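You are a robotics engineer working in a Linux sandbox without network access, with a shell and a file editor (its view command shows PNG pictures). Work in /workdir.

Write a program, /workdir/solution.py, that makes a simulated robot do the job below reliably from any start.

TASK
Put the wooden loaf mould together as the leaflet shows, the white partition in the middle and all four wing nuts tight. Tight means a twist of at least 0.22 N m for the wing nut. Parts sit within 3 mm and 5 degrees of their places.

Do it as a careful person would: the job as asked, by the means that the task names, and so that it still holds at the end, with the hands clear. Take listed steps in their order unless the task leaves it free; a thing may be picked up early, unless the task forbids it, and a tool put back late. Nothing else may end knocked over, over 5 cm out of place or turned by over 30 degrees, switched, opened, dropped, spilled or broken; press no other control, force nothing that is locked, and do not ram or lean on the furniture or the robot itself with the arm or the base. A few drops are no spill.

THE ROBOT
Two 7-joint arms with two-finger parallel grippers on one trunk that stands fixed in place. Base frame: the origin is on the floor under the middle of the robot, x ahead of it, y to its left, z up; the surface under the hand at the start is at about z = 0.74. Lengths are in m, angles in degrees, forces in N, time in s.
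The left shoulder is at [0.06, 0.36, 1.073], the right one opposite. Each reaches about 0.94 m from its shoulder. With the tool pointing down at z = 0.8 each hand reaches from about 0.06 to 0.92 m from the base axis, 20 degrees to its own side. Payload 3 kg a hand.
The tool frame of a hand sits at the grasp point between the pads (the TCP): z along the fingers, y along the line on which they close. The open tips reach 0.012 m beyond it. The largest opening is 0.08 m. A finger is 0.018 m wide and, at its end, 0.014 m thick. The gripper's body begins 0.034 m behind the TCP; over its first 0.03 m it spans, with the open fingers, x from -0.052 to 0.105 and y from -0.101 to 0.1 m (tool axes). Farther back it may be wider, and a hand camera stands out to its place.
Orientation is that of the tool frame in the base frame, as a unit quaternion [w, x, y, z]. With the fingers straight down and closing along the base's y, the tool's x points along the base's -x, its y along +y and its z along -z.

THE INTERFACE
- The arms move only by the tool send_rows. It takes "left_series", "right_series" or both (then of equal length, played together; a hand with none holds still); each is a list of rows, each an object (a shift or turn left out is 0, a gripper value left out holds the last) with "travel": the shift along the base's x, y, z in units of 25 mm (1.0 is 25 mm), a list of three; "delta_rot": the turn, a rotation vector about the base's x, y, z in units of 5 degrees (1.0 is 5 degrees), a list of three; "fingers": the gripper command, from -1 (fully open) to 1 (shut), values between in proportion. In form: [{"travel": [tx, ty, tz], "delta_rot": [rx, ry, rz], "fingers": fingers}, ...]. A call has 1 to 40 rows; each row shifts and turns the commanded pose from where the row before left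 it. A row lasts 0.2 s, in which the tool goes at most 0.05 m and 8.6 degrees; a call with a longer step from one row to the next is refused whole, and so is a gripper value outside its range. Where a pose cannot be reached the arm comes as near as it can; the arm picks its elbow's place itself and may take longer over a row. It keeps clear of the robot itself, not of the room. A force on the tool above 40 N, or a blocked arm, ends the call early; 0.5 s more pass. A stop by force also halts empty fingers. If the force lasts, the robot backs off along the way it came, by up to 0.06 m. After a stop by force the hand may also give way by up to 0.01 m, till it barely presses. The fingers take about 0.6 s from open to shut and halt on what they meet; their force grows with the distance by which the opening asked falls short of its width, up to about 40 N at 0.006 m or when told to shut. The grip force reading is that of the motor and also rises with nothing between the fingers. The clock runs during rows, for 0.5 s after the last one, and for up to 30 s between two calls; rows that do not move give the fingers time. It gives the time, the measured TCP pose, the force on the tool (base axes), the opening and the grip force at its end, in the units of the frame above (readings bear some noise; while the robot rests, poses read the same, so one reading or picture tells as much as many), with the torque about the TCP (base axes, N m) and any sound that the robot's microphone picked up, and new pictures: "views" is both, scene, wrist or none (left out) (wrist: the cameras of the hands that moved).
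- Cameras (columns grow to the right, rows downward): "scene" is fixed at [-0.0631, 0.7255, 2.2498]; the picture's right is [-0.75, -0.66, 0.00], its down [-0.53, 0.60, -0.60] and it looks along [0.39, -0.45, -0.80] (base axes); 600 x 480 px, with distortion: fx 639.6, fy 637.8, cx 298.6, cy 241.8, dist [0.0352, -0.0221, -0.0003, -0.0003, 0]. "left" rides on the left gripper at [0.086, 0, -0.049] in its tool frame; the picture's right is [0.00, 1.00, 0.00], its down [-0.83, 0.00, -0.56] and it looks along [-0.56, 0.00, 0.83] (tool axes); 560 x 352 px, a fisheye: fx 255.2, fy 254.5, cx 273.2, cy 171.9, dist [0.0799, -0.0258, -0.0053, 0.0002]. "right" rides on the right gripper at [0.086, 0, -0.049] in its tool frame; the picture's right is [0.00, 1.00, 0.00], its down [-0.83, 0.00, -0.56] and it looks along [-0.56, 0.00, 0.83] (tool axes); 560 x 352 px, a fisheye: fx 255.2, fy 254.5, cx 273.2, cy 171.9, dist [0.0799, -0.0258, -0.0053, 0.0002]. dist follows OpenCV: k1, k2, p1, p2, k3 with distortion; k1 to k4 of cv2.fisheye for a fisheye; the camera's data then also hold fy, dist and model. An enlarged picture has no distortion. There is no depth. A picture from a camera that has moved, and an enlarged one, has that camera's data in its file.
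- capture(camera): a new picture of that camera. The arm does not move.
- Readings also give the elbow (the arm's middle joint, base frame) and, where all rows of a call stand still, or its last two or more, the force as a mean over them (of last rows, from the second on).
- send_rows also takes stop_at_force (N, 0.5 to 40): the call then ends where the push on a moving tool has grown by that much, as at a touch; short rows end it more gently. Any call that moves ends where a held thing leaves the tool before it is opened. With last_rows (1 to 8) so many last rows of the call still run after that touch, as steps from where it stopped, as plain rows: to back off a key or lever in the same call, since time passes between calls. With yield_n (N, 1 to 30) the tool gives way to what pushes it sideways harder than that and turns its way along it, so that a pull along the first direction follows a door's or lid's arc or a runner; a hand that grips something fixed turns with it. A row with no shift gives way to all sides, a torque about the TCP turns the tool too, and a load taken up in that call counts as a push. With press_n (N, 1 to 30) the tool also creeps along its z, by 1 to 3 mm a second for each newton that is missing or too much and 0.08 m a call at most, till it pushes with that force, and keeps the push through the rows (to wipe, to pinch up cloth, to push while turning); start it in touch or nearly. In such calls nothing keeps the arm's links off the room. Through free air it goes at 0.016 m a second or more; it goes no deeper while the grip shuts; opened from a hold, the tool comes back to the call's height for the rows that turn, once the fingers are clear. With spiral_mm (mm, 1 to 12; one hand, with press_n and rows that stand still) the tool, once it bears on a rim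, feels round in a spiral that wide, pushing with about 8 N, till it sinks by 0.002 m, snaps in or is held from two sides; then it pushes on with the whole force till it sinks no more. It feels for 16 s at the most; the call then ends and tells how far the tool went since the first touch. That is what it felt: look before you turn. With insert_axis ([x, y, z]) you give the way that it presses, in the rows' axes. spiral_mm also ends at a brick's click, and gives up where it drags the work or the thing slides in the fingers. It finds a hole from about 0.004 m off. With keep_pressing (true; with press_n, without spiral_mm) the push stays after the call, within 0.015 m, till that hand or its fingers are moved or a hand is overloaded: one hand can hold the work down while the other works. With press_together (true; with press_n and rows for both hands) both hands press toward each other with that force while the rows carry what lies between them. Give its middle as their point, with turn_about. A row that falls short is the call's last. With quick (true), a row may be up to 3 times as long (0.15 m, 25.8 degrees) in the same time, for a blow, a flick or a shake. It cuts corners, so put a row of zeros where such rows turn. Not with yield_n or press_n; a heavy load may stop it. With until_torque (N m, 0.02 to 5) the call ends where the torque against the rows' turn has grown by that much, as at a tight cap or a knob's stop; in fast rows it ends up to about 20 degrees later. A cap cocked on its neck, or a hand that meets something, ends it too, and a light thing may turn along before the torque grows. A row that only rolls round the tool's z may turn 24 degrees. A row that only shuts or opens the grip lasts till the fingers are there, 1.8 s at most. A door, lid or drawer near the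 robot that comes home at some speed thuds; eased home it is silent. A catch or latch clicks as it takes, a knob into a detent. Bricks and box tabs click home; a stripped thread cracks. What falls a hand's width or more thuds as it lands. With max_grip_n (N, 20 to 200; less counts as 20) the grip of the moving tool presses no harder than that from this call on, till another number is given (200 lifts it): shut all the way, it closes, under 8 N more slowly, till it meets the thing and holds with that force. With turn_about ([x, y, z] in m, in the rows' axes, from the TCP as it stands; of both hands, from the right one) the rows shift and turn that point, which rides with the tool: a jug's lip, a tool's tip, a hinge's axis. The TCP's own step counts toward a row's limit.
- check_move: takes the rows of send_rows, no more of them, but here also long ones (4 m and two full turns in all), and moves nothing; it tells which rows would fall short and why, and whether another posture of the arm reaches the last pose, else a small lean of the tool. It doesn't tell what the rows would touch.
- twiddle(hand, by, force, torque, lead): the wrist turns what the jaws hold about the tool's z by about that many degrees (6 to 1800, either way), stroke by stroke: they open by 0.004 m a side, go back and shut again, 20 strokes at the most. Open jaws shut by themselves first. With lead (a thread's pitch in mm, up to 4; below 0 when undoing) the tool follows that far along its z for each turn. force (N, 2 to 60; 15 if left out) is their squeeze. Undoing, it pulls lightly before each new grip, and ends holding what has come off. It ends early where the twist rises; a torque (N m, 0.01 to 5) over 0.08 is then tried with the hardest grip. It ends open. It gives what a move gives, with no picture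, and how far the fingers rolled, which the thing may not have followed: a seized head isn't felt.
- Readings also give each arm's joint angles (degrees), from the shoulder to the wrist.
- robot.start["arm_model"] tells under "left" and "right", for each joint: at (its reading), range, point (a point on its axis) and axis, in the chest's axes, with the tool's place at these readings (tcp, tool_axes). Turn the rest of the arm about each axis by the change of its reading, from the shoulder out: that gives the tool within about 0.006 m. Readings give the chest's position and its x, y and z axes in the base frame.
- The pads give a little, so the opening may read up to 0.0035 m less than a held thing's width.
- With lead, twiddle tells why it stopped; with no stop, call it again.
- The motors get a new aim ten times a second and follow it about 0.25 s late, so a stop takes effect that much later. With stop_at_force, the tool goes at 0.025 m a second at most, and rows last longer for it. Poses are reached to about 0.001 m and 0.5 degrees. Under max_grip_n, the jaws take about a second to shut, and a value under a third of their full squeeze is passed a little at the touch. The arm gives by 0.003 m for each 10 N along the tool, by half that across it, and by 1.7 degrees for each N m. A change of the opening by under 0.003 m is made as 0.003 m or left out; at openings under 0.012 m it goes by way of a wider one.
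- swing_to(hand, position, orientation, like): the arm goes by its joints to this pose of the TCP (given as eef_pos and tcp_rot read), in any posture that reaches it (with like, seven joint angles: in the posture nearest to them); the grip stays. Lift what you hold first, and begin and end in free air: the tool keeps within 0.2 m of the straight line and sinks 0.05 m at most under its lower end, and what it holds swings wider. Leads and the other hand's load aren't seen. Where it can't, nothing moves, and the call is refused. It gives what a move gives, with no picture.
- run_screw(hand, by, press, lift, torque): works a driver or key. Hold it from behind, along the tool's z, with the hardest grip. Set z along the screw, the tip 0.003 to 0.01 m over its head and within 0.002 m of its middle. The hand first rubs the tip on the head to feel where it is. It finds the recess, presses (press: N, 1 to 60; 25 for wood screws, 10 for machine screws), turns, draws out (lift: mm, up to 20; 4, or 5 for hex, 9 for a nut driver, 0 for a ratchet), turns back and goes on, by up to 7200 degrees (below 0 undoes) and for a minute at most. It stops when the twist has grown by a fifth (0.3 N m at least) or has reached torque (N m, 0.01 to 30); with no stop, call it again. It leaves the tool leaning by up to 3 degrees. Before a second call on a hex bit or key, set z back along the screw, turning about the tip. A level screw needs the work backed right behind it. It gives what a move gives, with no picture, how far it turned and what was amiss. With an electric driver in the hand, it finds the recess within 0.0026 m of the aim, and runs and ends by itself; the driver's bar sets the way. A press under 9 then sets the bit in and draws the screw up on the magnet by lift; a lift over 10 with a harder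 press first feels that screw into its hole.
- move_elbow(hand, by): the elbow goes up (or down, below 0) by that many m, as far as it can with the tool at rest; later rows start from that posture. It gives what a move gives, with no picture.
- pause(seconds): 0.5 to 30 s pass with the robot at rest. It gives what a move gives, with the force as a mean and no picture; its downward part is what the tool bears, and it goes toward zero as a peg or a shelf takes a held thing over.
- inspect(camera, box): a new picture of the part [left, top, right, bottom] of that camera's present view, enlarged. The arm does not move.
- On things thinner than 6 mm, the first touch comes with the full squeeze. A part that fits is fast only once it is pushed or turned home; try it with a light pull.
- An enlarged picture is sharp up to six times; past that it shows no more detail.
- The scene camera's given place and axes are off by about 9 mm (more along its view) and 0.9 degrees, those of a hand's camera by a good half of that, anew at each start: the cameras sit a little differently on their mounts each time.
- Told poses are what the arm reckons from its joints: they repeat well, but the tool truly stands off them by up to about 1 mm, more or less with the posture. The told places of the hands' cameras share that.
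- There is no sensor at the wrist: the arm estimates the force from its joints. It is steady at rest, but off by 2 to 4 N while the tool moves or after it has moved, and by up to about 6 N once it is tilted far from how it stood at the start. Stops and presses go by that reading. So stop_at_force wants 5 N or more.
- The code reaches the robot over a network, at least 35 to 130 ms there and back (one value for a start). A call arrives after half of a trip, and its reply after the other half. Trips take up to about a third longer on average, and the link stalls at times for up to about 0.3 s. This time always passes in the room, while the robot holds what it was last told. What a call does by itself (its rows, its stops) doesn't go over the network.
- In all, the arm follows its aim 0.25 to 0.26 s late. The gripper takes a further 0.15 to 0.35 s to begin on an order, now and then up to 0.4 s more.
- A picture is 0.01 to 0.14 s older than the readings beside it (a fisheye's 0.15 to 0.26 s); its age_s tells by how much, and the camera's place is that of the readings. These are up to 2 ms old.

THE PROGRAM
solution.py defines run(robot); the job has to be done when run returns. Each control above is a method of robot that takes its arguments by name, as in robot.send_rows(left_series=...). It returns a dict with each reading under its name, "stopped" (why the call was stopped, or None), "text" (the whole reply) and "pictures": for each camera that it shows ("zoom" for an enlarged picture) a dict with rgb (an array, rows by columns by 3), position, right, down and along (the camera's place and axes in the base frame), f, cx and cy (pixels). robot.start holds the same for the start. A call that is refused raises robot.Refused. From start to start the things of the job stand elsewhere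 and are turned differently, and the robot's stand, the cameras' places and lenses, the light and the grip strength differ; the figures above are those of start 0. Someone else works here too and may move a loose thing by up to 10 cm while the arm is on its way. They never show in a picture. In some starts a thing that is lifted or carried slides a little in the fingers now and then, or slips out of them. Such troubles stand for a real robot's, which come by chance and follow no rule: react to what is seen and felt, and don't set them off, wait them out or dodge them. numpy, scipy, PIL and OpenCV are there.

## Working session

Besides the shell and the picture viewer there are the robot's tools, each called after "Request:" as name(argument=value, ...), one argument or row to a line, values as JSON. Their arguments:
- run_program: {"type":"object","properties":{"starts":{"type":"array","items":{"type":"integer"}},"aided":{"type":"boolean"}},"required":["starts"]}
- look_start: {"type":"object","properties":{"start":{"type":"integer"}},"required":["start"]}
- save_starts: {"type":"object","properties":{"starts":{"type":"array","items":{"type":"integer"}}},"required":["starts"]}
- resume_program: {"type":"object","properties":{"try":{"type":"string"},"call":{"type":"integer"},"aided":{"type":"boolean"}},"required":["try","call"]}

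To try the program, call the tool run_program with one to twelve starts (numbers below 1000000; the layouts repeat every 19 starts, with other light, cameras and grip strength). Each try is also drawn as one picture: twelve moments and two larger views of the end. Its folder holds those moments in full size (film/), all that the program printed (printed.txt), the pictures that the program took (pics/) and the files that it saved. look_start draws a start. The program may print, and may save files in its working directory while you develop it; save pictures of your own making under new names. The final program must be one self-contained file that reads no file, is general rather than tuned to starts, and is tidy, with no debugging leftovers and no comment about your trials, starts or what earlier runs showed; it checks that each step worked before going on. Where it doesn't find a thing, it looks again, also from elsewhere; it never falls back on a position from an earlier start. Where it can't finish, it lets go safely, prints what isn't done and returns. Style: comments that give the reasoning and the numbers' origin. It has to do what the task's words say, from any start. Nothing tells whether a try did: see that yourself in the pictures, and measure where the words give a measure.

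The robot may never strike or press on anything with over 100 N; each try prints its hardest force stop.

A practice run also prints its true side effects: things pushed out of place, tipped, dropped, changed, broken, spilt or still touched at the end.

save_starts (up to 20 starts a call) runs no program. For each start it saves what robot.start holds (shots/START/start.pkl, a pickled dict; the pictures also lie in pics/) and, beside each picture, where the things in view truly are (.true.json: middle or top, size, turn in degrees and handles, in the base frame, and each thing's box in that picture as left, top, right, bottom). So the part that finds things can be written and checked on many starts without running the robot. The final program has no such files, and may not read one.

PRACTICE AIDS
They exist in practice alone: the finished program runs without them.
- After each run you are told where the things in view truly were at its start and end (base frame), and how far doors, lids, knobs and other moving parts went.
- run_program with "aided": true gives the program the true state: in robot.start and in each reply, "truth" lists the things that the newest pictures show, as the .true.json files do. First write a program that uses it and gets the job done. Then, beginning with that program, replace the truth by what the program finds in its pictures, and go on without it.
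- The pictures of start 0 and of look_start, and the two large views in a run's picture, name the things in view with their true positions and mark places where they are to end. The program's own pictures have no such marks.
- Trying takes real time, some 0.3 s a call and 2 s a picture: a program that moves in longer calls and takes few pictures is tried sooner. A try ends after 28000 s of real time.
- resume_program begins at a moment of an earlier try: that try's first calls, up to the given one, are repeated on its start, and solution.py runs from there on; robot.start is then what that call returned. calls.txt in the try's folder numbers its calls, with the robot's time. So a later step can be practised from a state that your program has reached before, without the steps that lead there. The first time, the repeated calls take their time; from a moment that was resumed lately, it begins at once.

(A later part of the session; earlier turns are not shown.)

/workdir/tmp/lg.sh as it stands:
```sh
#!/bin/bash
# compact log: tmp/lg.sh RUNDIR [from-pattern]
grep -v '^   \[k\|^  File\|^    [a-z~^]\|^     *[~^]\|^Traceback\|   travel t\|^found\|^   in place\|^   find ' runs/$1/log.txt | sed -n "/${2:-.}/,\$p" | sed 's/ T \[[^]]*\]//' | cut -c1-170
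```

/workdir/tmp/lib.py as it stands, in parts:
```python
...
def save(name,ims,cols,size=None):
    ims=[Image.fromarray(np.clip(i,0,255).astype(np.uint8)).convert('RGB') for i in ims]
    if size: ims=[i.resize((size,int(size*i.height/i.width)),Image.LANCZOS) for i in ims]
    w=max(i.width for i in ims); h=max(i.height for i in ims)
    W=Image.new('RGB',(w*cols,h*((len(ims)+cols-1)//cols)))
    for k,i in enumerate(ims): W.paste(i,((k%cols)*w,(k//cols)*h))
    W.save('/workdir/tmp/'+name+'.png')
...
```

```bash
cd /workdir && tmp/lg.sh 020_start34 'CHECKPOINT walls' | grep -v 'twist\|  grip \|stroke\|pressed' | head -120
```

```text
CHECKPOINT walls t 336.1
   elbow 0.04 q7 5 347.5 (np.float64(0.0005830951894845895), np.float64(0.16743523381088884))
mould [0.5258,0.1434,0.7393] 0.6363
spots [([0.386, -0.318], 0.22), ([0.344, -0.246], 0.22), ([0.468, 0.434], 0.22), ([0.37, 0.376], 0.2), ([0.366, -0.212], 0.12), ([0.412, 0.454], 0.11), ([0.376, -0.282], 
CHECKPOINT nuts2 t 427.3
NUT [0.468,0.434,0.742] [0.118,0.052,0.083] left 427.3
   support 0.7076
study left [0.4688,0.4323,0.7517] tilt 99 roll 11 settled 0.3
   pick lean -12 cost 28 True [ -1.,  8.,-12.,155.,-39., 12., 87.]
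   down err [ 0.604 ,-0.5053,-0.4674] [0.1,0.7,2.4] None
   pinched t=475.3 [0.4696,0.4323,0.7599] F [0.8,0.7,2.9] op 0.0338 q7 87 
   nut hold [6.5367,0.1778,6.5757] [-0.2402, 0.1778,-0.7542] [ 1.9, 1.9,-0.7] tilt 97 0.6933 op 0.0339 False
   set down [0.4552,0.4398,0.7609] tilt 88 lean 3 [  -6.,   7.,  -5., 154.,   4.,  22.,-165.]
   down err [ 0.7188, 0.3055,-0.3365] [2.1,2.6,4.1] None
   support 0.6406
study left [0.4567,0.4431,0.7519] tilt 99 roll -11 settled 0.2
   pick lean -26 cost 17 True [  -9.,  15.,  -5., 137.,  11.,  53.,-171.]
   down err [ 0.2799, 0.0661,-0.0463] [0.6,0.4,4.9] None
   pinched t=524.1 [0.4597,0.4446,0.761 ] F [ 0.5,-0.2, 5.1] op 0.0344 q7 -161 
   nut hold [ 5.9444,-0.0421, 7.0486] [ 0.4631,-0.0421,-1.0023] [ 1.4, 0.7,-0.3] tilt 98 0.8468 op 0.0344 False
   set down [0.449 ,0.4874,0.7617] tilt 18 lean 54 [-27., 23., -8.,132., 47., 72., 20.]
   down err [ 0.5805,-0.2901, 0.584 ] [-0.3, 2.2, 5.6] None
   support 0.5404
study left [0.4502,0.4825,0.756 ] tilt 0 roll 0 settled 0.0
   down err [ 0.0775, 0.219 ,-1.1   ] [0.2,0.6,2. ] None
   pinched t=572.5 [0.4503,0.4826,0.764 ] F [0.7,0.7,0. ] op 0.0345 q7 -120 
   refit [0.1739,0.6549,0.6557] [ 0.01,-0.04, 0.01] 0.5537 340
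   touch t=584.2 [0.6042,0.2153,0.8404] F [1.5,0.4,0.7] op 0.0347 q7 -119 stopped in row 10 (l
   nut hold [-0.4963, 0.0799, 2.7183] [-0.3781, 0.0799,-0.4821] [0.2,0.7,0.8] tilt 1 0.674 op 0.0347 False
   stud [ 1.5287,-0.9308, 0.0041] 0.7641 28 [0.43, 0.45]
   over err [-0.0382, 0.3752,-0.3   ]
   touch t=592.4 [0.6305,0.2209,0.8465] F [0.2,1.4,2.9] op 0.0345 q7 -121 stopped in row 6 (le
   height 6.2
   rolled back -230 t=597.0 [0.6306,0.2207,0.8456] F [-0.2, 1.1, 2.5] op 0.0116 q7 87 
   rolled on 310 t=602.0 [0.6309,0.2208,0.8448] F [2.3,1. ,0.2] op 0.0116 q7 -193 
TIGHT 5.939 798.1
NUT [ 0.344,-0.246, 0.742] [-0.118,-0.052, 0.083] left 799.3
   support 0.6235
study left [ 0.3473,-0.2456, 0.7521] tilt 98 roll 10 settled -0.0
   pick lean -20 cost 16 True [  56.,  52.,  14.,  74., -14.,  76.,-183.]
   down err [-0.0911, 0.284 , 0.2626] [1.2,0.3,3.6] None
   pinched t=830.6 [ 0.3477,-0.2474, 0.7608] F [1.4,0.7,3.5] op 0.0343 q7 -172 
   nut hold [5.8084,0.0099,6.9688] [-0.1814, 0.0099,-0.8965] [-0.7, 0.9,-0.7] tilt 97 0.744 op 0.0343 False
   set down [ 0.329 ,-0.1793, 0.762 ] tilt 24 lean 54 [ 59., 33., 16.,117.,-88., 58.,-38.]
   down err [ 0.2892,-0.0254, 0.1474] [1.4,3.4,3.8] None
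   support 0.5556
study left [ 0.332 ,-0.1798, 0.756 ] tilt 1 roll 0 settled 0.1
   down err [ 0.1098,-0.5532,-1.8   ] [1.3,0.6,0.7] None
   pinched t=878.5 [ 0.3325,-0.1794, 0.7634] F [0.8,0.4,0.9] op 0.0347 q7 -82 
   refit [-1.4269, 0.7085,-0.0633] [-0.01, 0.05,-0.31] 0.6067 419
   touch t=891.0 [0.4477,0.0734,0.8401] F [1. ,0.4,1. ] op 0.0347 q7 7 stopped in row 9 (le
   nut hold [-0.1832, 0.1274, 2.5955] [ 0.4014, 0.1274,-0.0056] [0.2,0.6,0.4] tilt 1 0.6971 op 0.0347 False
   stud [0.588 ,0.2888,0.0071] 0.6432 28 [0.42, 0.55]
   over err [-0.367 , 0.0598, 0.3   ]
   touch t=898.9 [0.4236,0.0677,0.8463] F [1.2,1. ,0.9] op 0.0347 q7 9 stopped in row 6 (le
   height 6.3
<run_path>.Lost: the nut slipped out of the fingers

   elbow 0.03 q7 4 910.5 (np.float64(0.0005744562646538363), np.float64(0.36913670399316617))
mould [0.5257,0.1441,0.739 ] 0.6136
spots [([0.386, -0.318], 0.2), ([0.372, 0.372], 0.2), ([0.412, 0.454], 0.12), ([0.364, -0.212], 0.11), ([0.424, 0.386], 0.11), ([0.376, -0.28], 0.1), ([0.498, -0.27], 0.0
CHECKPOINT nuts3 t 991
NUT [ 0.386,-0.318, 0.742] [-0.118,-0.052, 0.083] left 991
   support 0.6983
study left [ 0.3849,-0.3141, 0.752 ] tilt 98 roll -10 settled 0.1
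   pick lean -20 cost 20 True [ 53., 46., 12., 94.,-19., 21., 11.]
   down err [-0.1006, 0.1959,-0.5971] [1.5,1.9,0.7] None
   pinched t=1044.3 [ 0.3843,-0.3126, 0.7605] F [1.5,1.8,0.6] op 0.0343 q7 13 
   nut hold [ 5.677 ,-0.0174, 7.1601] [-0.3892,-0.0174,-0.3399] [ 1. , 1.1,-1.2] tilt 97 0.5671 op 0.0343 True
   set down [ 0.3288,-0.1797, 0.7621] tilt 23 lean 54 [ 59., 33., 16.,117.,-88., 58.,-38.]
   down err [-0.32  ,-0.3075,-0.1451] [1.5,3. ,1.6] None
   support 0.5727
study left [ 0.3314,-0.18  , 0.756 ] tilt 1 roll -0 settled 0.1
   down err [ 0.1457, 0.0118,-0.7   ] [1.1,1.9,0.6] None
   pinched t=1095.2 [ 0.3319,-0.1801, 0.7647] F [0.9,1.6,1.1] op 0.0347 q7 -102 
   refit [0.2185,0.2724,0.8967] [ 0.  , 0.01,-0.08] 0.5705 440
   touch t=1107.9 [0.4473,0.0739,0.8416] F [1.5,0.6,1.1] op 0.0347 q7 8 stopped in row 10 (l
   nut hold [-0.3101, 0.0846, 3.774 ] [ 0.1279, 0.0846,-0.1279] [ 0.6,-0.7, 0.8] tilt 1 0.5315 op 0.0347 True
   stud [ 3.4452,-2.3646, 0.0012] 0.3029 28 [0.28, 0.28]
   refit [-0.2218, 0.4411,-0.0872] [ 0.01, 0.03,-0.02] 0.5634 439
   touch t=1120.9 [0.447 ,0.0744,0.8419] F [1.5,0.8,1. ] op 0.0347 q7 7 stopped in row 7 (le
   nut hold [-0.5004, 0.0185, 3.8703] [-0.1903,-0.0661, 0.0964] [-0.4, 0.5,-0.5] tilt 0 0.5297 op 0.0347 True
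   stud [0.2242,0.476 ,0.0007] 0.3195 28 [0.28, 0.3]
   refit [ 0.119 ,-0.1935, 0.0095] [ 0.  ,-0.01,-0.08] 0.567 437
   touch t=1134.2 [0.4468,0.0746,0.8416] F [ 1.4,-0.5, 1.6] op 0.0347 q7 7 stopped in row 9 (le
   nut hold [-0.4997, 0.0879, 3.7987] [ 0.0008, 0.0693,-0.0717] [0.4,0.4,0.2] tilt 1 0.513 op 0.0347 True
   stud [ 5.6639,-4.9346, 0.0004] 0.3028 24 [0.28, 0.3]
   set down [ 0.3646,-0.0153, 0.7587] tilt 1 lean 0 [ 29., 17., 20.,140.,-14., 25., 91.]
   down err [-0.1203,-0.1311, 0.0303] [2.4,2. ,3.9] None
   support 0.5629
study left [ 0.3645,-0.0154, 0.7502] tilt 1 roll -1 settled -0.1
   down err [ 0.3087,-0.2509,-1.1   ] [2.5,1.1,0.9] None
   pinched t=1182.7 [ 0.3649,-0.0156, 0.7581] F [2.4,1.1,1.2] op 0.0347 q7 89 
   refit [ 0.4517, 0.1365,-0.2297] [ 0.05,-0.02, 0.11] 0.457 345
   touch t=1193.2 [0.4483,0.0743,0.841 ] F [2.3,2.4,0.9] op 0.0347 q7 76 stopped in row 8 (le
   nut hold [-0.2077, 0.0755, 3.1087] [-0.4082, 0.0755,-0.1908] [ 0.4,-0.3, 0.3] tilt 0 0.6094 op 0.0347 False
   stud [2.7342,2.335 ,0.0006] 0.352 28 [0.34, 0.35]
   refit [ 0.1354, 0.0917,-0.2241] [ 0.06,-0.02, 0.07] 0.4578 343
   touch t=1204.2 [0.4481,0.0738,0.841 ] F [1.3,1.8,2.2] op 0.0347 q7 76 stopped in row 7 (le
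   nut hold [-0.2581, 0.0686, 3.098 ] [-0.0504,-0.0069,-0.0106] [-0.2,-0. , 0.1] tilt 0 0.5814 op 0.0347 True
   stud [-0.3161, 4.228 ,-0.0026] 0.4133 28 [0.37, 0.39]
   refit [-0.2627,-0.0746, 0.1107] [ 0.07, 0.01,-0.05] 0.46 340
   touch t=1217.3 [0.4477,0.0734,0.8411] F [1.8,0.5,0.9] op 0.0347 q7 76 stopped in row 8 (le
   nut hold [-0.2846, 0.0936, 3.0764] [-0.0265, 0.025 ,-0.0216] [0.1,0. ,0.3] tilt 0 0.5999 op 0.0347 True
   stud [-0.07  , 5.4467,-0.0016] 0.3753 28 [0.33, 0.34]
   set down [ 0.3648,-0.0152, 0.7579] tilt 0 lean 0 [ 29., 17., 20.,140.,-14., 24., 91.]
   down err [ 0.031 , 0.5138,-0.2171] [0.9,0.4,2.4] None
   support 0.5412
study left [ 0.3648,-0.0149, 0.7497] tilt 1 roll -0 settled 0.4
   down err [-0.3391,-0.2931,-0.5   ] [ 1. ,-0.2, 1.4] None
   pinched t=1263.6 [ 0.3644,-0.0152, 0.7588] F [ 0.8,-0.4, 1.8] op 0.0347 q7 90 
   refit [ 0.2832, 0.0367,-0.2391] [ 0.05,-0.02,-0.01] 0.5023 416
   touch t=1274.2 [0.4485,0.0743,0.8414] F [1.7,1.4,0.9] op 0.0347 q7 95 stopped in row 9 (le
   nut hold [-0.6173,-0.0098, 3.3675] [-0.0805,-0.0098,-0.6312] [-1.6,-0.8,-0.9] tilt 2 0.6752 op 0.0347 False
   stud [-0.3606,-4.387 ,-0.0003] 0.2801 28 [0.23, 0.24]
   refit [-0.0419, 0.5389, 0.2567] [ 0.06,-0.04, 0.03] 0.4978 423
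   touch t=1284.5 [0.448 ,0.0728,0.8579] F [-0.9, 2.1, 5.3] op 0.0347 q7 95 stopped in row 4 (le
   nut hold [-1.0504, 0.0205, 3.0551] [-0.4331, 0.0303,-0.3124] [-1.4,-0.5, 1. ] tilt 3 0.737 op 0.0347 False
   stud [ 2.4713,-5.583 ,-0.0022] 0.3603 28 [0.28, 0.31]
   refit [ 0.0483,-0.419 , 0.0657] [ 0.07,-0.02, 0.08] 0.5068 416
```

```bash
cd /workdir && python3 - <<'EOF'
import glob
from PIL import Image
fs=[]
for s in (29,25,4,34):
    f=sorted(glob.glob(f'runs/020_start{s}/k0*_stud.jpg'))[:3]; fs+=f
print(fs)
W=Image.new('RGB',(400*4,400*3))
for k,f in enumerate(fs[:12]): W.paste(Image.open(f).resize((400,400)),(k%4*400,k//4*400))
W.save('tmp/a.png')
EOF
du -sh runs/020*; df -h /workdir | tail -1
```

```text
['runs/020_start29/k038_stud.jpg', 'runs/020_start29/k046_stud.jpg', 'runs/020_start29/k052_stud.jpg', 'runs/020_start25/k040_stud.jpg', 'runs/020_start25/k050_stud.jpg', 'runs/020_start4/k040_stud.jpg', 'runs/020_start34/k042_stud.jpg', 'runs/020_start34/k050_stud.jpg', 'runs/020_start34/k056_stud.jpg']
269M	runs/020_start25
281M	runs/020_start29
1.1G	runs/020_start34
59M	runs/020_start4
/dev/vda        252G  4.6G   77G   6% /
```

View /workdir/tmp/a.png

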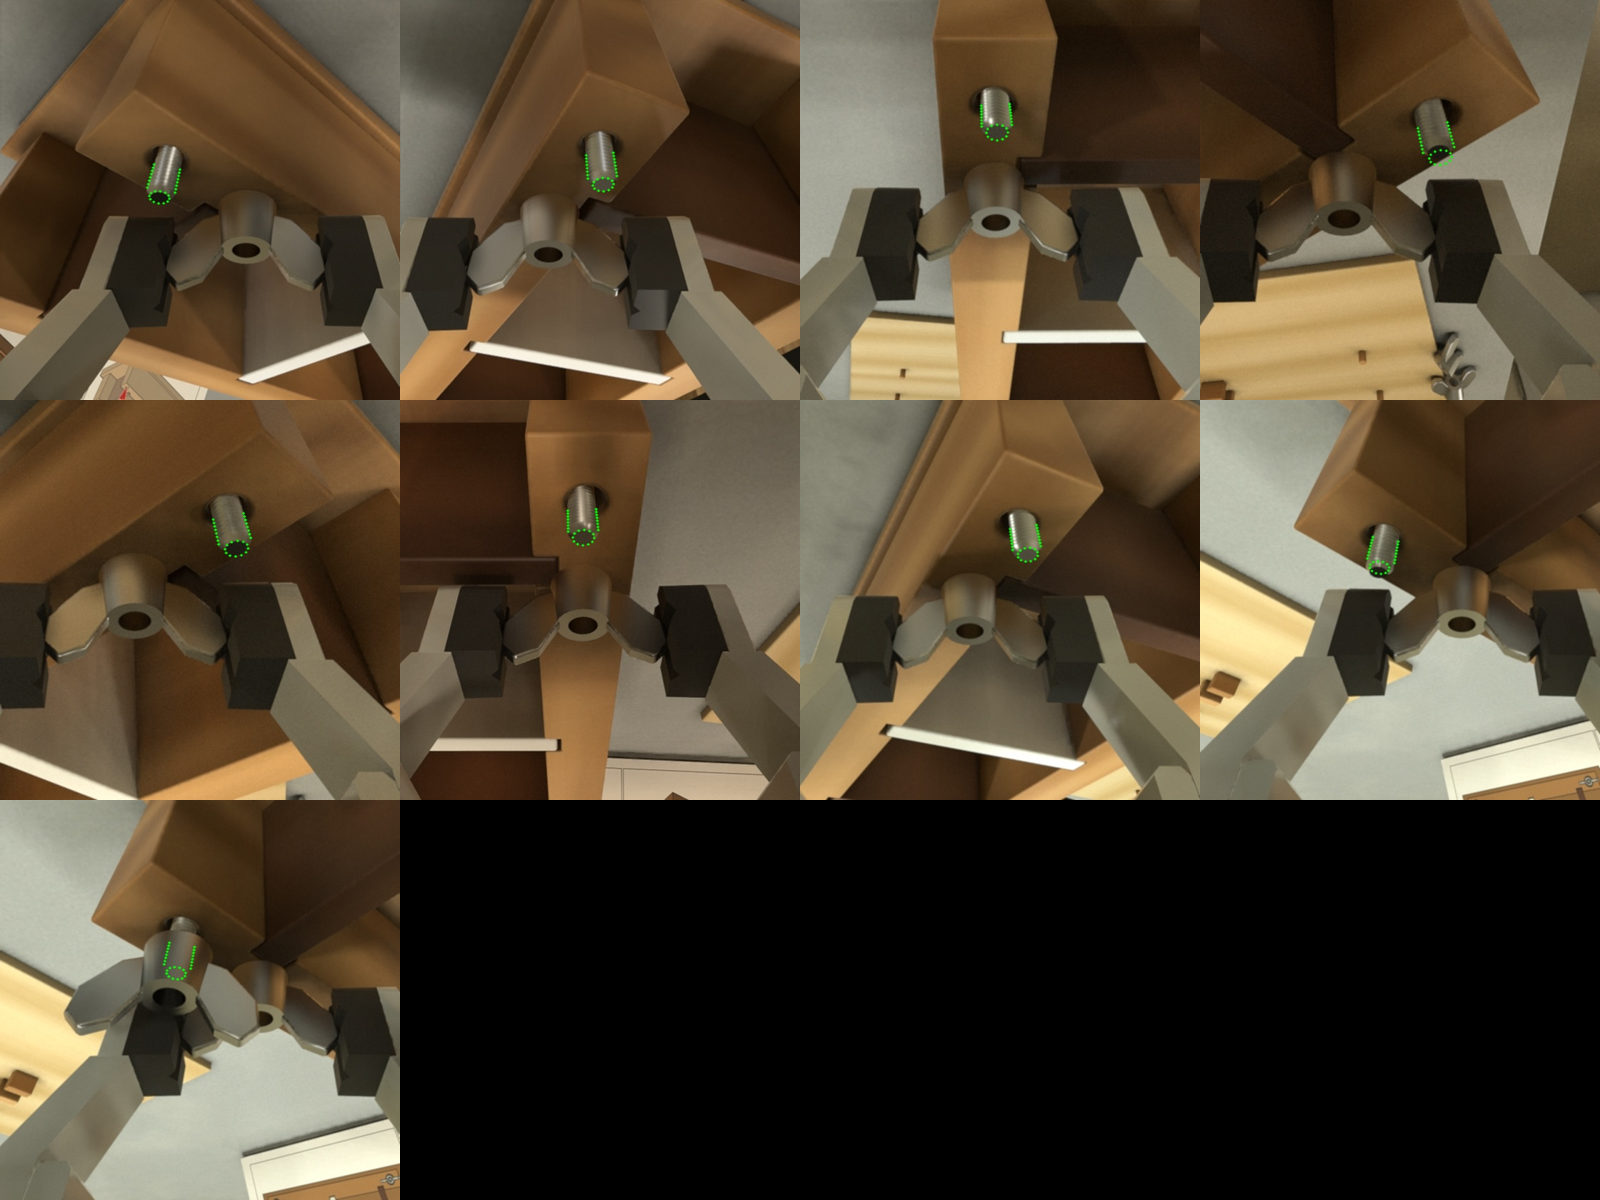

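```bash
cd /workdir; ls; wc -l src/*.py; cat src/60_nuts.py
```

```text
__pycache__
pics
runs
shots
solution.py
src
start0
tmp
    88 src/00_head.py
    93 src/10_cam.py
    52 src/11_boxes.py
   165 src/12_fit.py
   111 src/13_parts.py
    83 src/15_cal.py
    83 src/16_nutfind.py
    58 src/17_find.py
    60 src/18_things.py
    64 src/20_kin.py
   195 src/30_arm.py
   164 src/40_bench.py
   247 src/50_wood.py
   262 src/60_nuts.py
   235 src/70_screw.py
  1960 total


TIPS = np.array([[0.0174, 0, 0.0148], [-0.0174, 0, 0.0148]])  # where the pads meet a nut's wings
SPAN = 0.0346       # the opening that reads with a nut held so
NUT_OPENING = 0.045  # 5 mm to spare on either side of the wings
NUT_POINTS = NUT.marks[:, 0]
RIGHTS_ITSELF = 30  # a nut let go at less tilt falls onto its seat; by its shape it tips over from about 38


class Nut(Thing):
    """A wing nut. On its stud, wings is their heading and wound how far it has been screwed on, in degrees."""
    def __init__(self, middle):
        super().__init__('nut', LUMP, Pose(middle - NUT_MIDDLE))
        self.wings, self.wound, self.tight = 0.0, 0.0, False


def tilt(pose):
    return angle(pose.R[:, 2], Z)


def tilts(hold):
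    """A held nut's tilt for each lean that the hand can take just above the table."""
    return {lean: tilt(Pose(R=hand_axes(0, lean)) @ hold) for lean in range(-39, 64, 3)}


def has_room(pose, room, width=SPAN):
    """Whether the hand can be here, open or shut on a nut, and come here from above; it may touch the floor."""
    fingers = Boxes(*finger_corners(NUT_OPENING), *finger_corners(width))
    return (fingers.at(pose).gap(room) > -0.0002 and HAND.at(pose).gap(room) > 0.003
            and all((HAND + fingers).at(pose.moved(up * Z)).gap(room) > 0.0005 for up in (0.003, 0.015, 0.04, 0.08)))


def posture_for(arm, pose, room):
    """A posture for the hand 0.07 m above this pose, from which it can come down to it; or None."""
    for q in arm.chain.postures(pose.moved(0.07 * Z)):
        low = arm.chain.ik(q, pose)
        if low is not None and arm.chain.forearm(low).gap(room) > 0:
            return q
    return None


def tip_grips(nut, room, leans):
    """Hand poses that take a nut by its wing tips, each with how far (mm) the lower tip lies within the pad."""
    tips, found = nut.pose(TIPS), []
    low, high = tips[np.argsort(tips[:, 2])]
    level, slope = unit((high - low) * [1, 1, 0]), 90 - angle(high - low, Z)
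    for yaw, lean in product((heading(level) - 90, heading(level) + 90), leans):
        # The hand may follow the wings' slope in part; friction holds up to 16 degrees of what remains.
        for inset, share in product((8, 6, 4.5, 3.5, 2.7, 2, 1.5, 1.1), (0, 0.5, 1) if slope > 6 else (0,)):
            R = turn(np.cross(level, Z), share * slope) @ hand_axes(yaw, lean)
            # The lower tip goes to the pad's lowest corner, and the nut midway between the pads.
            spot = np.array([-np.sign(lean) * (9 - inset) / 1000, (low - tips.mean(0)) @ R[:, 1], (12.4 - inset) / 1000])
            if slope * (1 - share) < 16 and has_room(Pose(low - R @ spot, R), room):
                found.append((Pose(low - R @ spot, R), inset))
                break
    return found


def rough_grips(nut, room):
    """Hand poses that get some hold of a nut however it lies, each with a cost and the width held."""
    points, middle, found = nut.pose(NUT_POINTS), nut.pose(0.007 * Z), []
    for yaw, lean in product(range(0, 360, 15), (0, -18, 18, -33, 33)):
        for inset in (6, 4, 2, 0, -2):
            R = hand_axes(yaw, lean)
            pose = Pose(middle - R @ [-np.sign(lean) * 0.004, 0, (12.4 - inset) / 1000], R)
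            local = pose.inv()(points)
            local = local[(np.abs(local[:, 0]) < 0.008) & (local[:, 2] < 0.0114)]
            if len(local) > 20:
                a, b = (local[s * local[:, 1] > (s * local[:, 1]).max() - 0.0005].mean(0) for s in (-1, 1))
                pose = pose.moved(R[:, 1] * (a[1] + b[1]) / 2)
                if 0.009 < b[1] - a[1] < 0.03 and angle(b - a, Y) < 30 and has_room(pose, room, b[1] - a[1]):
                    found.append((pose, angle(b - a, Y) - 2 * inset, b[1] - a[1]))
                    break
    return found


class Nutwork(Woodwork):
    """Finding the nuts and standing them on their seats."""
    def __init__(self, robot):
        super().__init__(robot)
        self.looks, self.duds = NutLooks(), []

    def find_parts(self, views):
        """Also take the places that look most like the nuts still missing."""
        super().find_parts(views)
        tall = sum((thing.body for thing in self.things if thing.name != 'board'), Boxes())
        cleats = [board.pose(middle) for board in self.named('board')
                  for middle, half in zip(board.shape.body.middle, board.shape.body.half) if 0.005 < half[0] < 0.01]
        found = []
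        for place, score in EdgeMap(views, 0.752, *AREA, screens(self.things), 0.002).tangles(40):
            if (score > 0.06 and Boxes([place - 0.002, place + [0.002, 0.002, 0.2]]).gap(tall) > 0.004
                    and min(arm.stretch(place) for arm in self.arms) < 0.83):
                doubts = sum(np.linalg.norm(place - other) < 0.012 for other in cleats + self.duds)
                found.append((score / 2 ** doubts, place))
        found.sort(key=lambda spot: -spot[0])
        log('spots', [(p[:2].round(3).tolist(), round(float(s), 2)) for s, p in found[:7]])
        self.things += [Nut(place) for _, place in found[:4 - len(self.named('nut'))]]

    def roll_room(self, arm, pose, q):
        """How far (degrees) the hand, fingers down, can roll back and on within its last joint's stops and clear of things."""
        room, chain, ends = self.room(arm), arm.chain, []
        for step in (-5, 5):
            roll = 0
            while (chain.low[6] < q[6] + chain.clockwise * np.radians(roll + step) < chain.high[6]
                   and HAND.at(pose.turned(-Z, roll + step)).gap(room) > 0.005):
                roll += step
            ends.append(roll)
        return ends

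    def stand_over(self, arm, place, above, sweep, yaws=(0, 90, 180, 270)):
        """Bring the hand, fingers down, above a place where it can roll through the sweep; False if it can't."""
        options = []
        for pose in (Pose(place, hand_axes(yaw)) for yaw in yaws):
            for q in arm.chain.postures(pose.moved(above * Z)):
                if np.ptp(self.roll_room(arm, pose, q)) >= sweep:
                    options.append((arm.chain.strain(q) + 0.1 * abs(q[6] - arm.q[6]), pose.moved(above * Z), q))
        if options:
            arm.travel(*min(options, key=lambda option: option[0])[1:])
        return bool(options)

    def study(self, arm, nut):
        """Look closely at a nut from three sides, and find how it lies."""
        place = nut.pose(NUT_MIDDLE)
        far = arm.stretch(place)
        for height, back in ((0.855, 0), (0.87, 0.025), (0.9, 0.05), (0.92, 0.08)):
            stand = place + (np.clip(far - back, NEAREST, FARTHEST) - far) * arm.outward(place)
            if self.stand_over(arm, np.r_[stand[:2], height], 0, 240):
                break
        else:
            raise Trouble('there is no room to look at a nut')
        back, on = self.roll_room(arm, arm.aim, arm.q)
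        first, way = (max(back, -240), 1) if -back < on else (min(on, 240), -1)
        views = []
        arm.fingers(0.08)
        for roll in (first, *[way * min(on - back, 240) / 2] * 2):
            arm.send(arm.roll_rows(roll) + [row()])
            arm.rest()
            views.append(arm.zoom(cube(place, 0.028)))
        dump('study%d' % self.state['t'], [(pk(v), arm.fix) for v in views] + [place])
        pose, support = fit_nut(self.looks.search(views, place), views, (0.004, 0.004, 0.004, 15, 15, 15),
                                screens(self.seated(*WOOD)))
        log('   support', support)
        keep('study', views[0], NUT, pose)
        if support < 0.35:
            self.duds.append(place)
            raise Lost('a nut is not where it seemed to be')
        nut.shape, nut.pose = NUT, self.settled(pose)
        log('study', arm.name, pose(NUT_MIDDLE), 'tilt %.0f roll %.0f settled %.1f' % (tilt(pose), 90 - angle(pose.R[:, 0], Z), (nut.pose.p - pose.p)[2] * 1000))

    def settled(self, pose):
        """A nut's pose, raised or lowered onto the table or a board: the pictures tell its height to 4 mm only."""
        points = pose(NUT_POINTS)
        floor = np.full(len(points), TABLE)
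        for board in self.named('board'):
            floor[(np.abs(board.pose.inv()(points)[:, :2]) < BOARD_HALF - 0.0025).all(1)] = BOARD
        drop = (points[:, 2] - floor).min()
        return pose.moved(-drop * Z) if abs(drop) < 0.005 else pose

    def come_down(self, arm, pose, q):
        """Lower the hand to a pose, or onto the floor just about there; False if it is held up before."""
        arm.travel(pose.moved(0.07 * Z), q)
        if not arm.load:
            arm.fingers(NUT_OPENING)
        arm.line(pose.moved(0.025 * Z), step=0.02, still=0)
        if not arm.line(pose.moved(0.008 * Z), step=0.005, stop_at_force=12):
            # The arm lands up to a millimetre off; what it reads here is made good on the last bit.
            arm.aim = arm.aim.toward(arm.pose, 0.4)
            arm.line(pose.moved(-0.001 * Z), step=0.002, stop_at_force=8)
        log('   down err', (arm.pose.p - pose.p) * 1000, arm.read('contact_force'), self.state['stopped'] and self.state['stopped'][:20])
        return arm.pose.p[2] < pose.p[2] + 0.003

    def pinch(self, arm, nut, grip, q, width=SPAN):
        """Lift a nut at this grip; False if the fingers didn't shut on the width expected."""
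        if self.come_down(arm, grip, q):
            arm.fingers(0, max_grip_n=200)
            st(arm, 'pinched')
        if abs(arm.opening - width) > (0.002 if width == SPAN else 0.4 * width):
            self.let_go(arm)
            return False
        hold = arm.pose.inv() @ nut.pose
        arm.load, arm.hold = nut, hold.moved(-Y * hold(TIPS)[:, 1].mean()) if width == SPAN else hold
        arm.shift(0.014 * Z, step=0.005, still=0)
        arm.shift(0.03 * Z, step=0.015)
        return True

    def check_nut_hold(self, arm, view):
        """Measure how a nut sits in the fingers: it may have swivelled about its tips, or slid. False if unclear."""
        near = product((0, -12, 12), [0], (0, -0.002, 0.002))
        far = product((0, -12, 12, -25, 25, -40, 40), np.arange(-2, 3) * 0.003, np.arange(-3, 4) * 0.002)
        pivot = TIPS.mean(0)
        for starts in (near, far):
            guesses = [arm.pose @ Pose(arm.hold(pivot) + [x, 0, z], turn(Y, swivel) @ arm.hold.R) @ Pose(-pivot)
                       for swivel, x, z in starts]
            pose, support = fit_nut(guesses, [view], (0.002, 0.001, 0.002, 6, 8, 6), axes=arm.pose.R)
            if support > 0.6:
                break
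        hold = arm.pose.inv() @ pose
        log('   nut hold', hold(TIPS).mean(0) * 1000, (hold(TIPS).mean(0) - arm.hold(TIPS).mean(0)) * 1000, rotvec(hold.R @ arm.hold.R.T).round(1), 'tilt %.0f' % tilt(pose), support, 'op', arm.opening, starts is far)
        dump('hold%d' % self.state['t'], (pk(view), arm.fix, arm.hold.p, arm.hold.R, self.base.pose.p, self.base.pose.R))
        keep('nuthold', view, NUT, pose)
        if support > 0.45:
            arm.hold = hold
        return support > 0.45

    def resting_place(self, arm, taker):
        """A hand pose and posture that set the held nut down for the taker.

        It is to stand upright if the hand can lean so far, or else lie on its side, with room for the
        leaning grip that rights it next.
        """
        room, leaning = self.room(arm), tilts(arm.hold)
        misses = {lean: (max(t - 12, 0) if t < RIGHTS_ITSELF else 25 + abs(t - 88)) + 0.02 * abs(lean)
                  for lean, t in leaning.items()}
        options = [(misses[lean] + 15 * np.linalg.norm(spot - arm.pose.p) + 40 * max(taker.stretch(spot) - 0.65, 0), lean, spot)
                   for spot in self.free_spots(arm, taker) for lean in sorted(misses, key=misses.get)[:12]]
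        for _, lean, spot in sorted(options, key=lambda option: option[0]):
            found = []
            for yaw in range(0, 360, 30):
                R = hand_axes(yaw, lean)
                points = arm.hold(NUT_POINTS) @ R.T
                pose = Pose(spot - [*points.mean(0)[:2], points[:, 2].min()], R)
                lying = leaning[lean] >= RIGHTS_ITSELF
                then = Pose(spot + 0.02 * Z, hand_axes(heading(-R @ arm.hold.R[:, 2]), -24) if lying else hand_axes(yaw))
                if HAND.at(then).gap(room) > 0.008 and has_room(pose, room.widened(0.003), arm.opening):
                    q, next_q = posture_for(arm, pose, room), posture_for(taker, then, room)
                    if q is not None and next_q is not None and max(arm.chain.strain(q), taker.chain.strain(next_q)) < 2.6:
                        found.append((arm.chain.strain(q) + taker.chain.strain(next_q) + 0.15 * abs(q[6] - arm.q[6]), pose, q))
            if found:
                return min(found, key=lambda f: f[0])[1:]
        raise Trouble('there is no place to set a nut down')

    def set_down(self, arm, taker):
        nut, (pose, q) = arm.load, self.resting_place(arm, taker)
        log('   set down', pose.p, 'tilt %.0f lean %.0f' % (tilt(pose @ arm.hold), angle(pose.R[:, 2], -Z)), np.degrees(q).round())
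        self.come_down(arm, pose, q)
        nut.pose = arm.pose @ arm.hold
        self.let_go(arm, 0.052)

    def turning_grip(self, arm, nut):
        """The grip, with its posture and width, after which a nut can be set down the nearest to upright."""
        room = self.room(arm, nut).widened(0.0015)

        def tips():
            for pose, inset in tip_grips(nut, room, (0, -4, 4, -12, -20, -26, -31, -35, 15, 30, 40, 46, 51)):
                left = min(tilts(pose.inv() @ nut.pose).values()) + 3  # the farthest leans aren't to be had everywhere
                yield pose, (max(left - 15, 0) if left < RIGHTS_ITSELF else 30 + left / 5) + 25 / inset, SPAN

        for grips in (tips, lambda: rough_grips(nut, room)):
            for pose, cost, width in sorted(grips(), key=lambda grip: grip[1]):
                q = posture_for(arm, pose, room)
                if q is not None and arm.chain.strain(q) < 2.8:
                    log('   pick lean %.0f cost %.0f' % (angle(pose.R[:, 2], -Z) * np.sign(pose.R[2, 0]), cost), grips is tips, np.degrees(q).round())
                    return pose, q, width
        raise Trouble('no grip was found for a nut')

    def turn_over(self, arm, nut, taker):
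        """Take a nut up and set it down again, as near upright as may be and in the taker's reach."""
        if self.pinch(arm, nut, *self.turning_grip(arm, nut)):
            if abs(arm.opening - SPAN) < 0.002:
                arm.rest()
                self.check_nut_hold(arm, arm.zoom(cube((arm.pose @ arm.hold)(NUT_MIDDLE), 0.022)))
            self.set_down(arm, taker)
```

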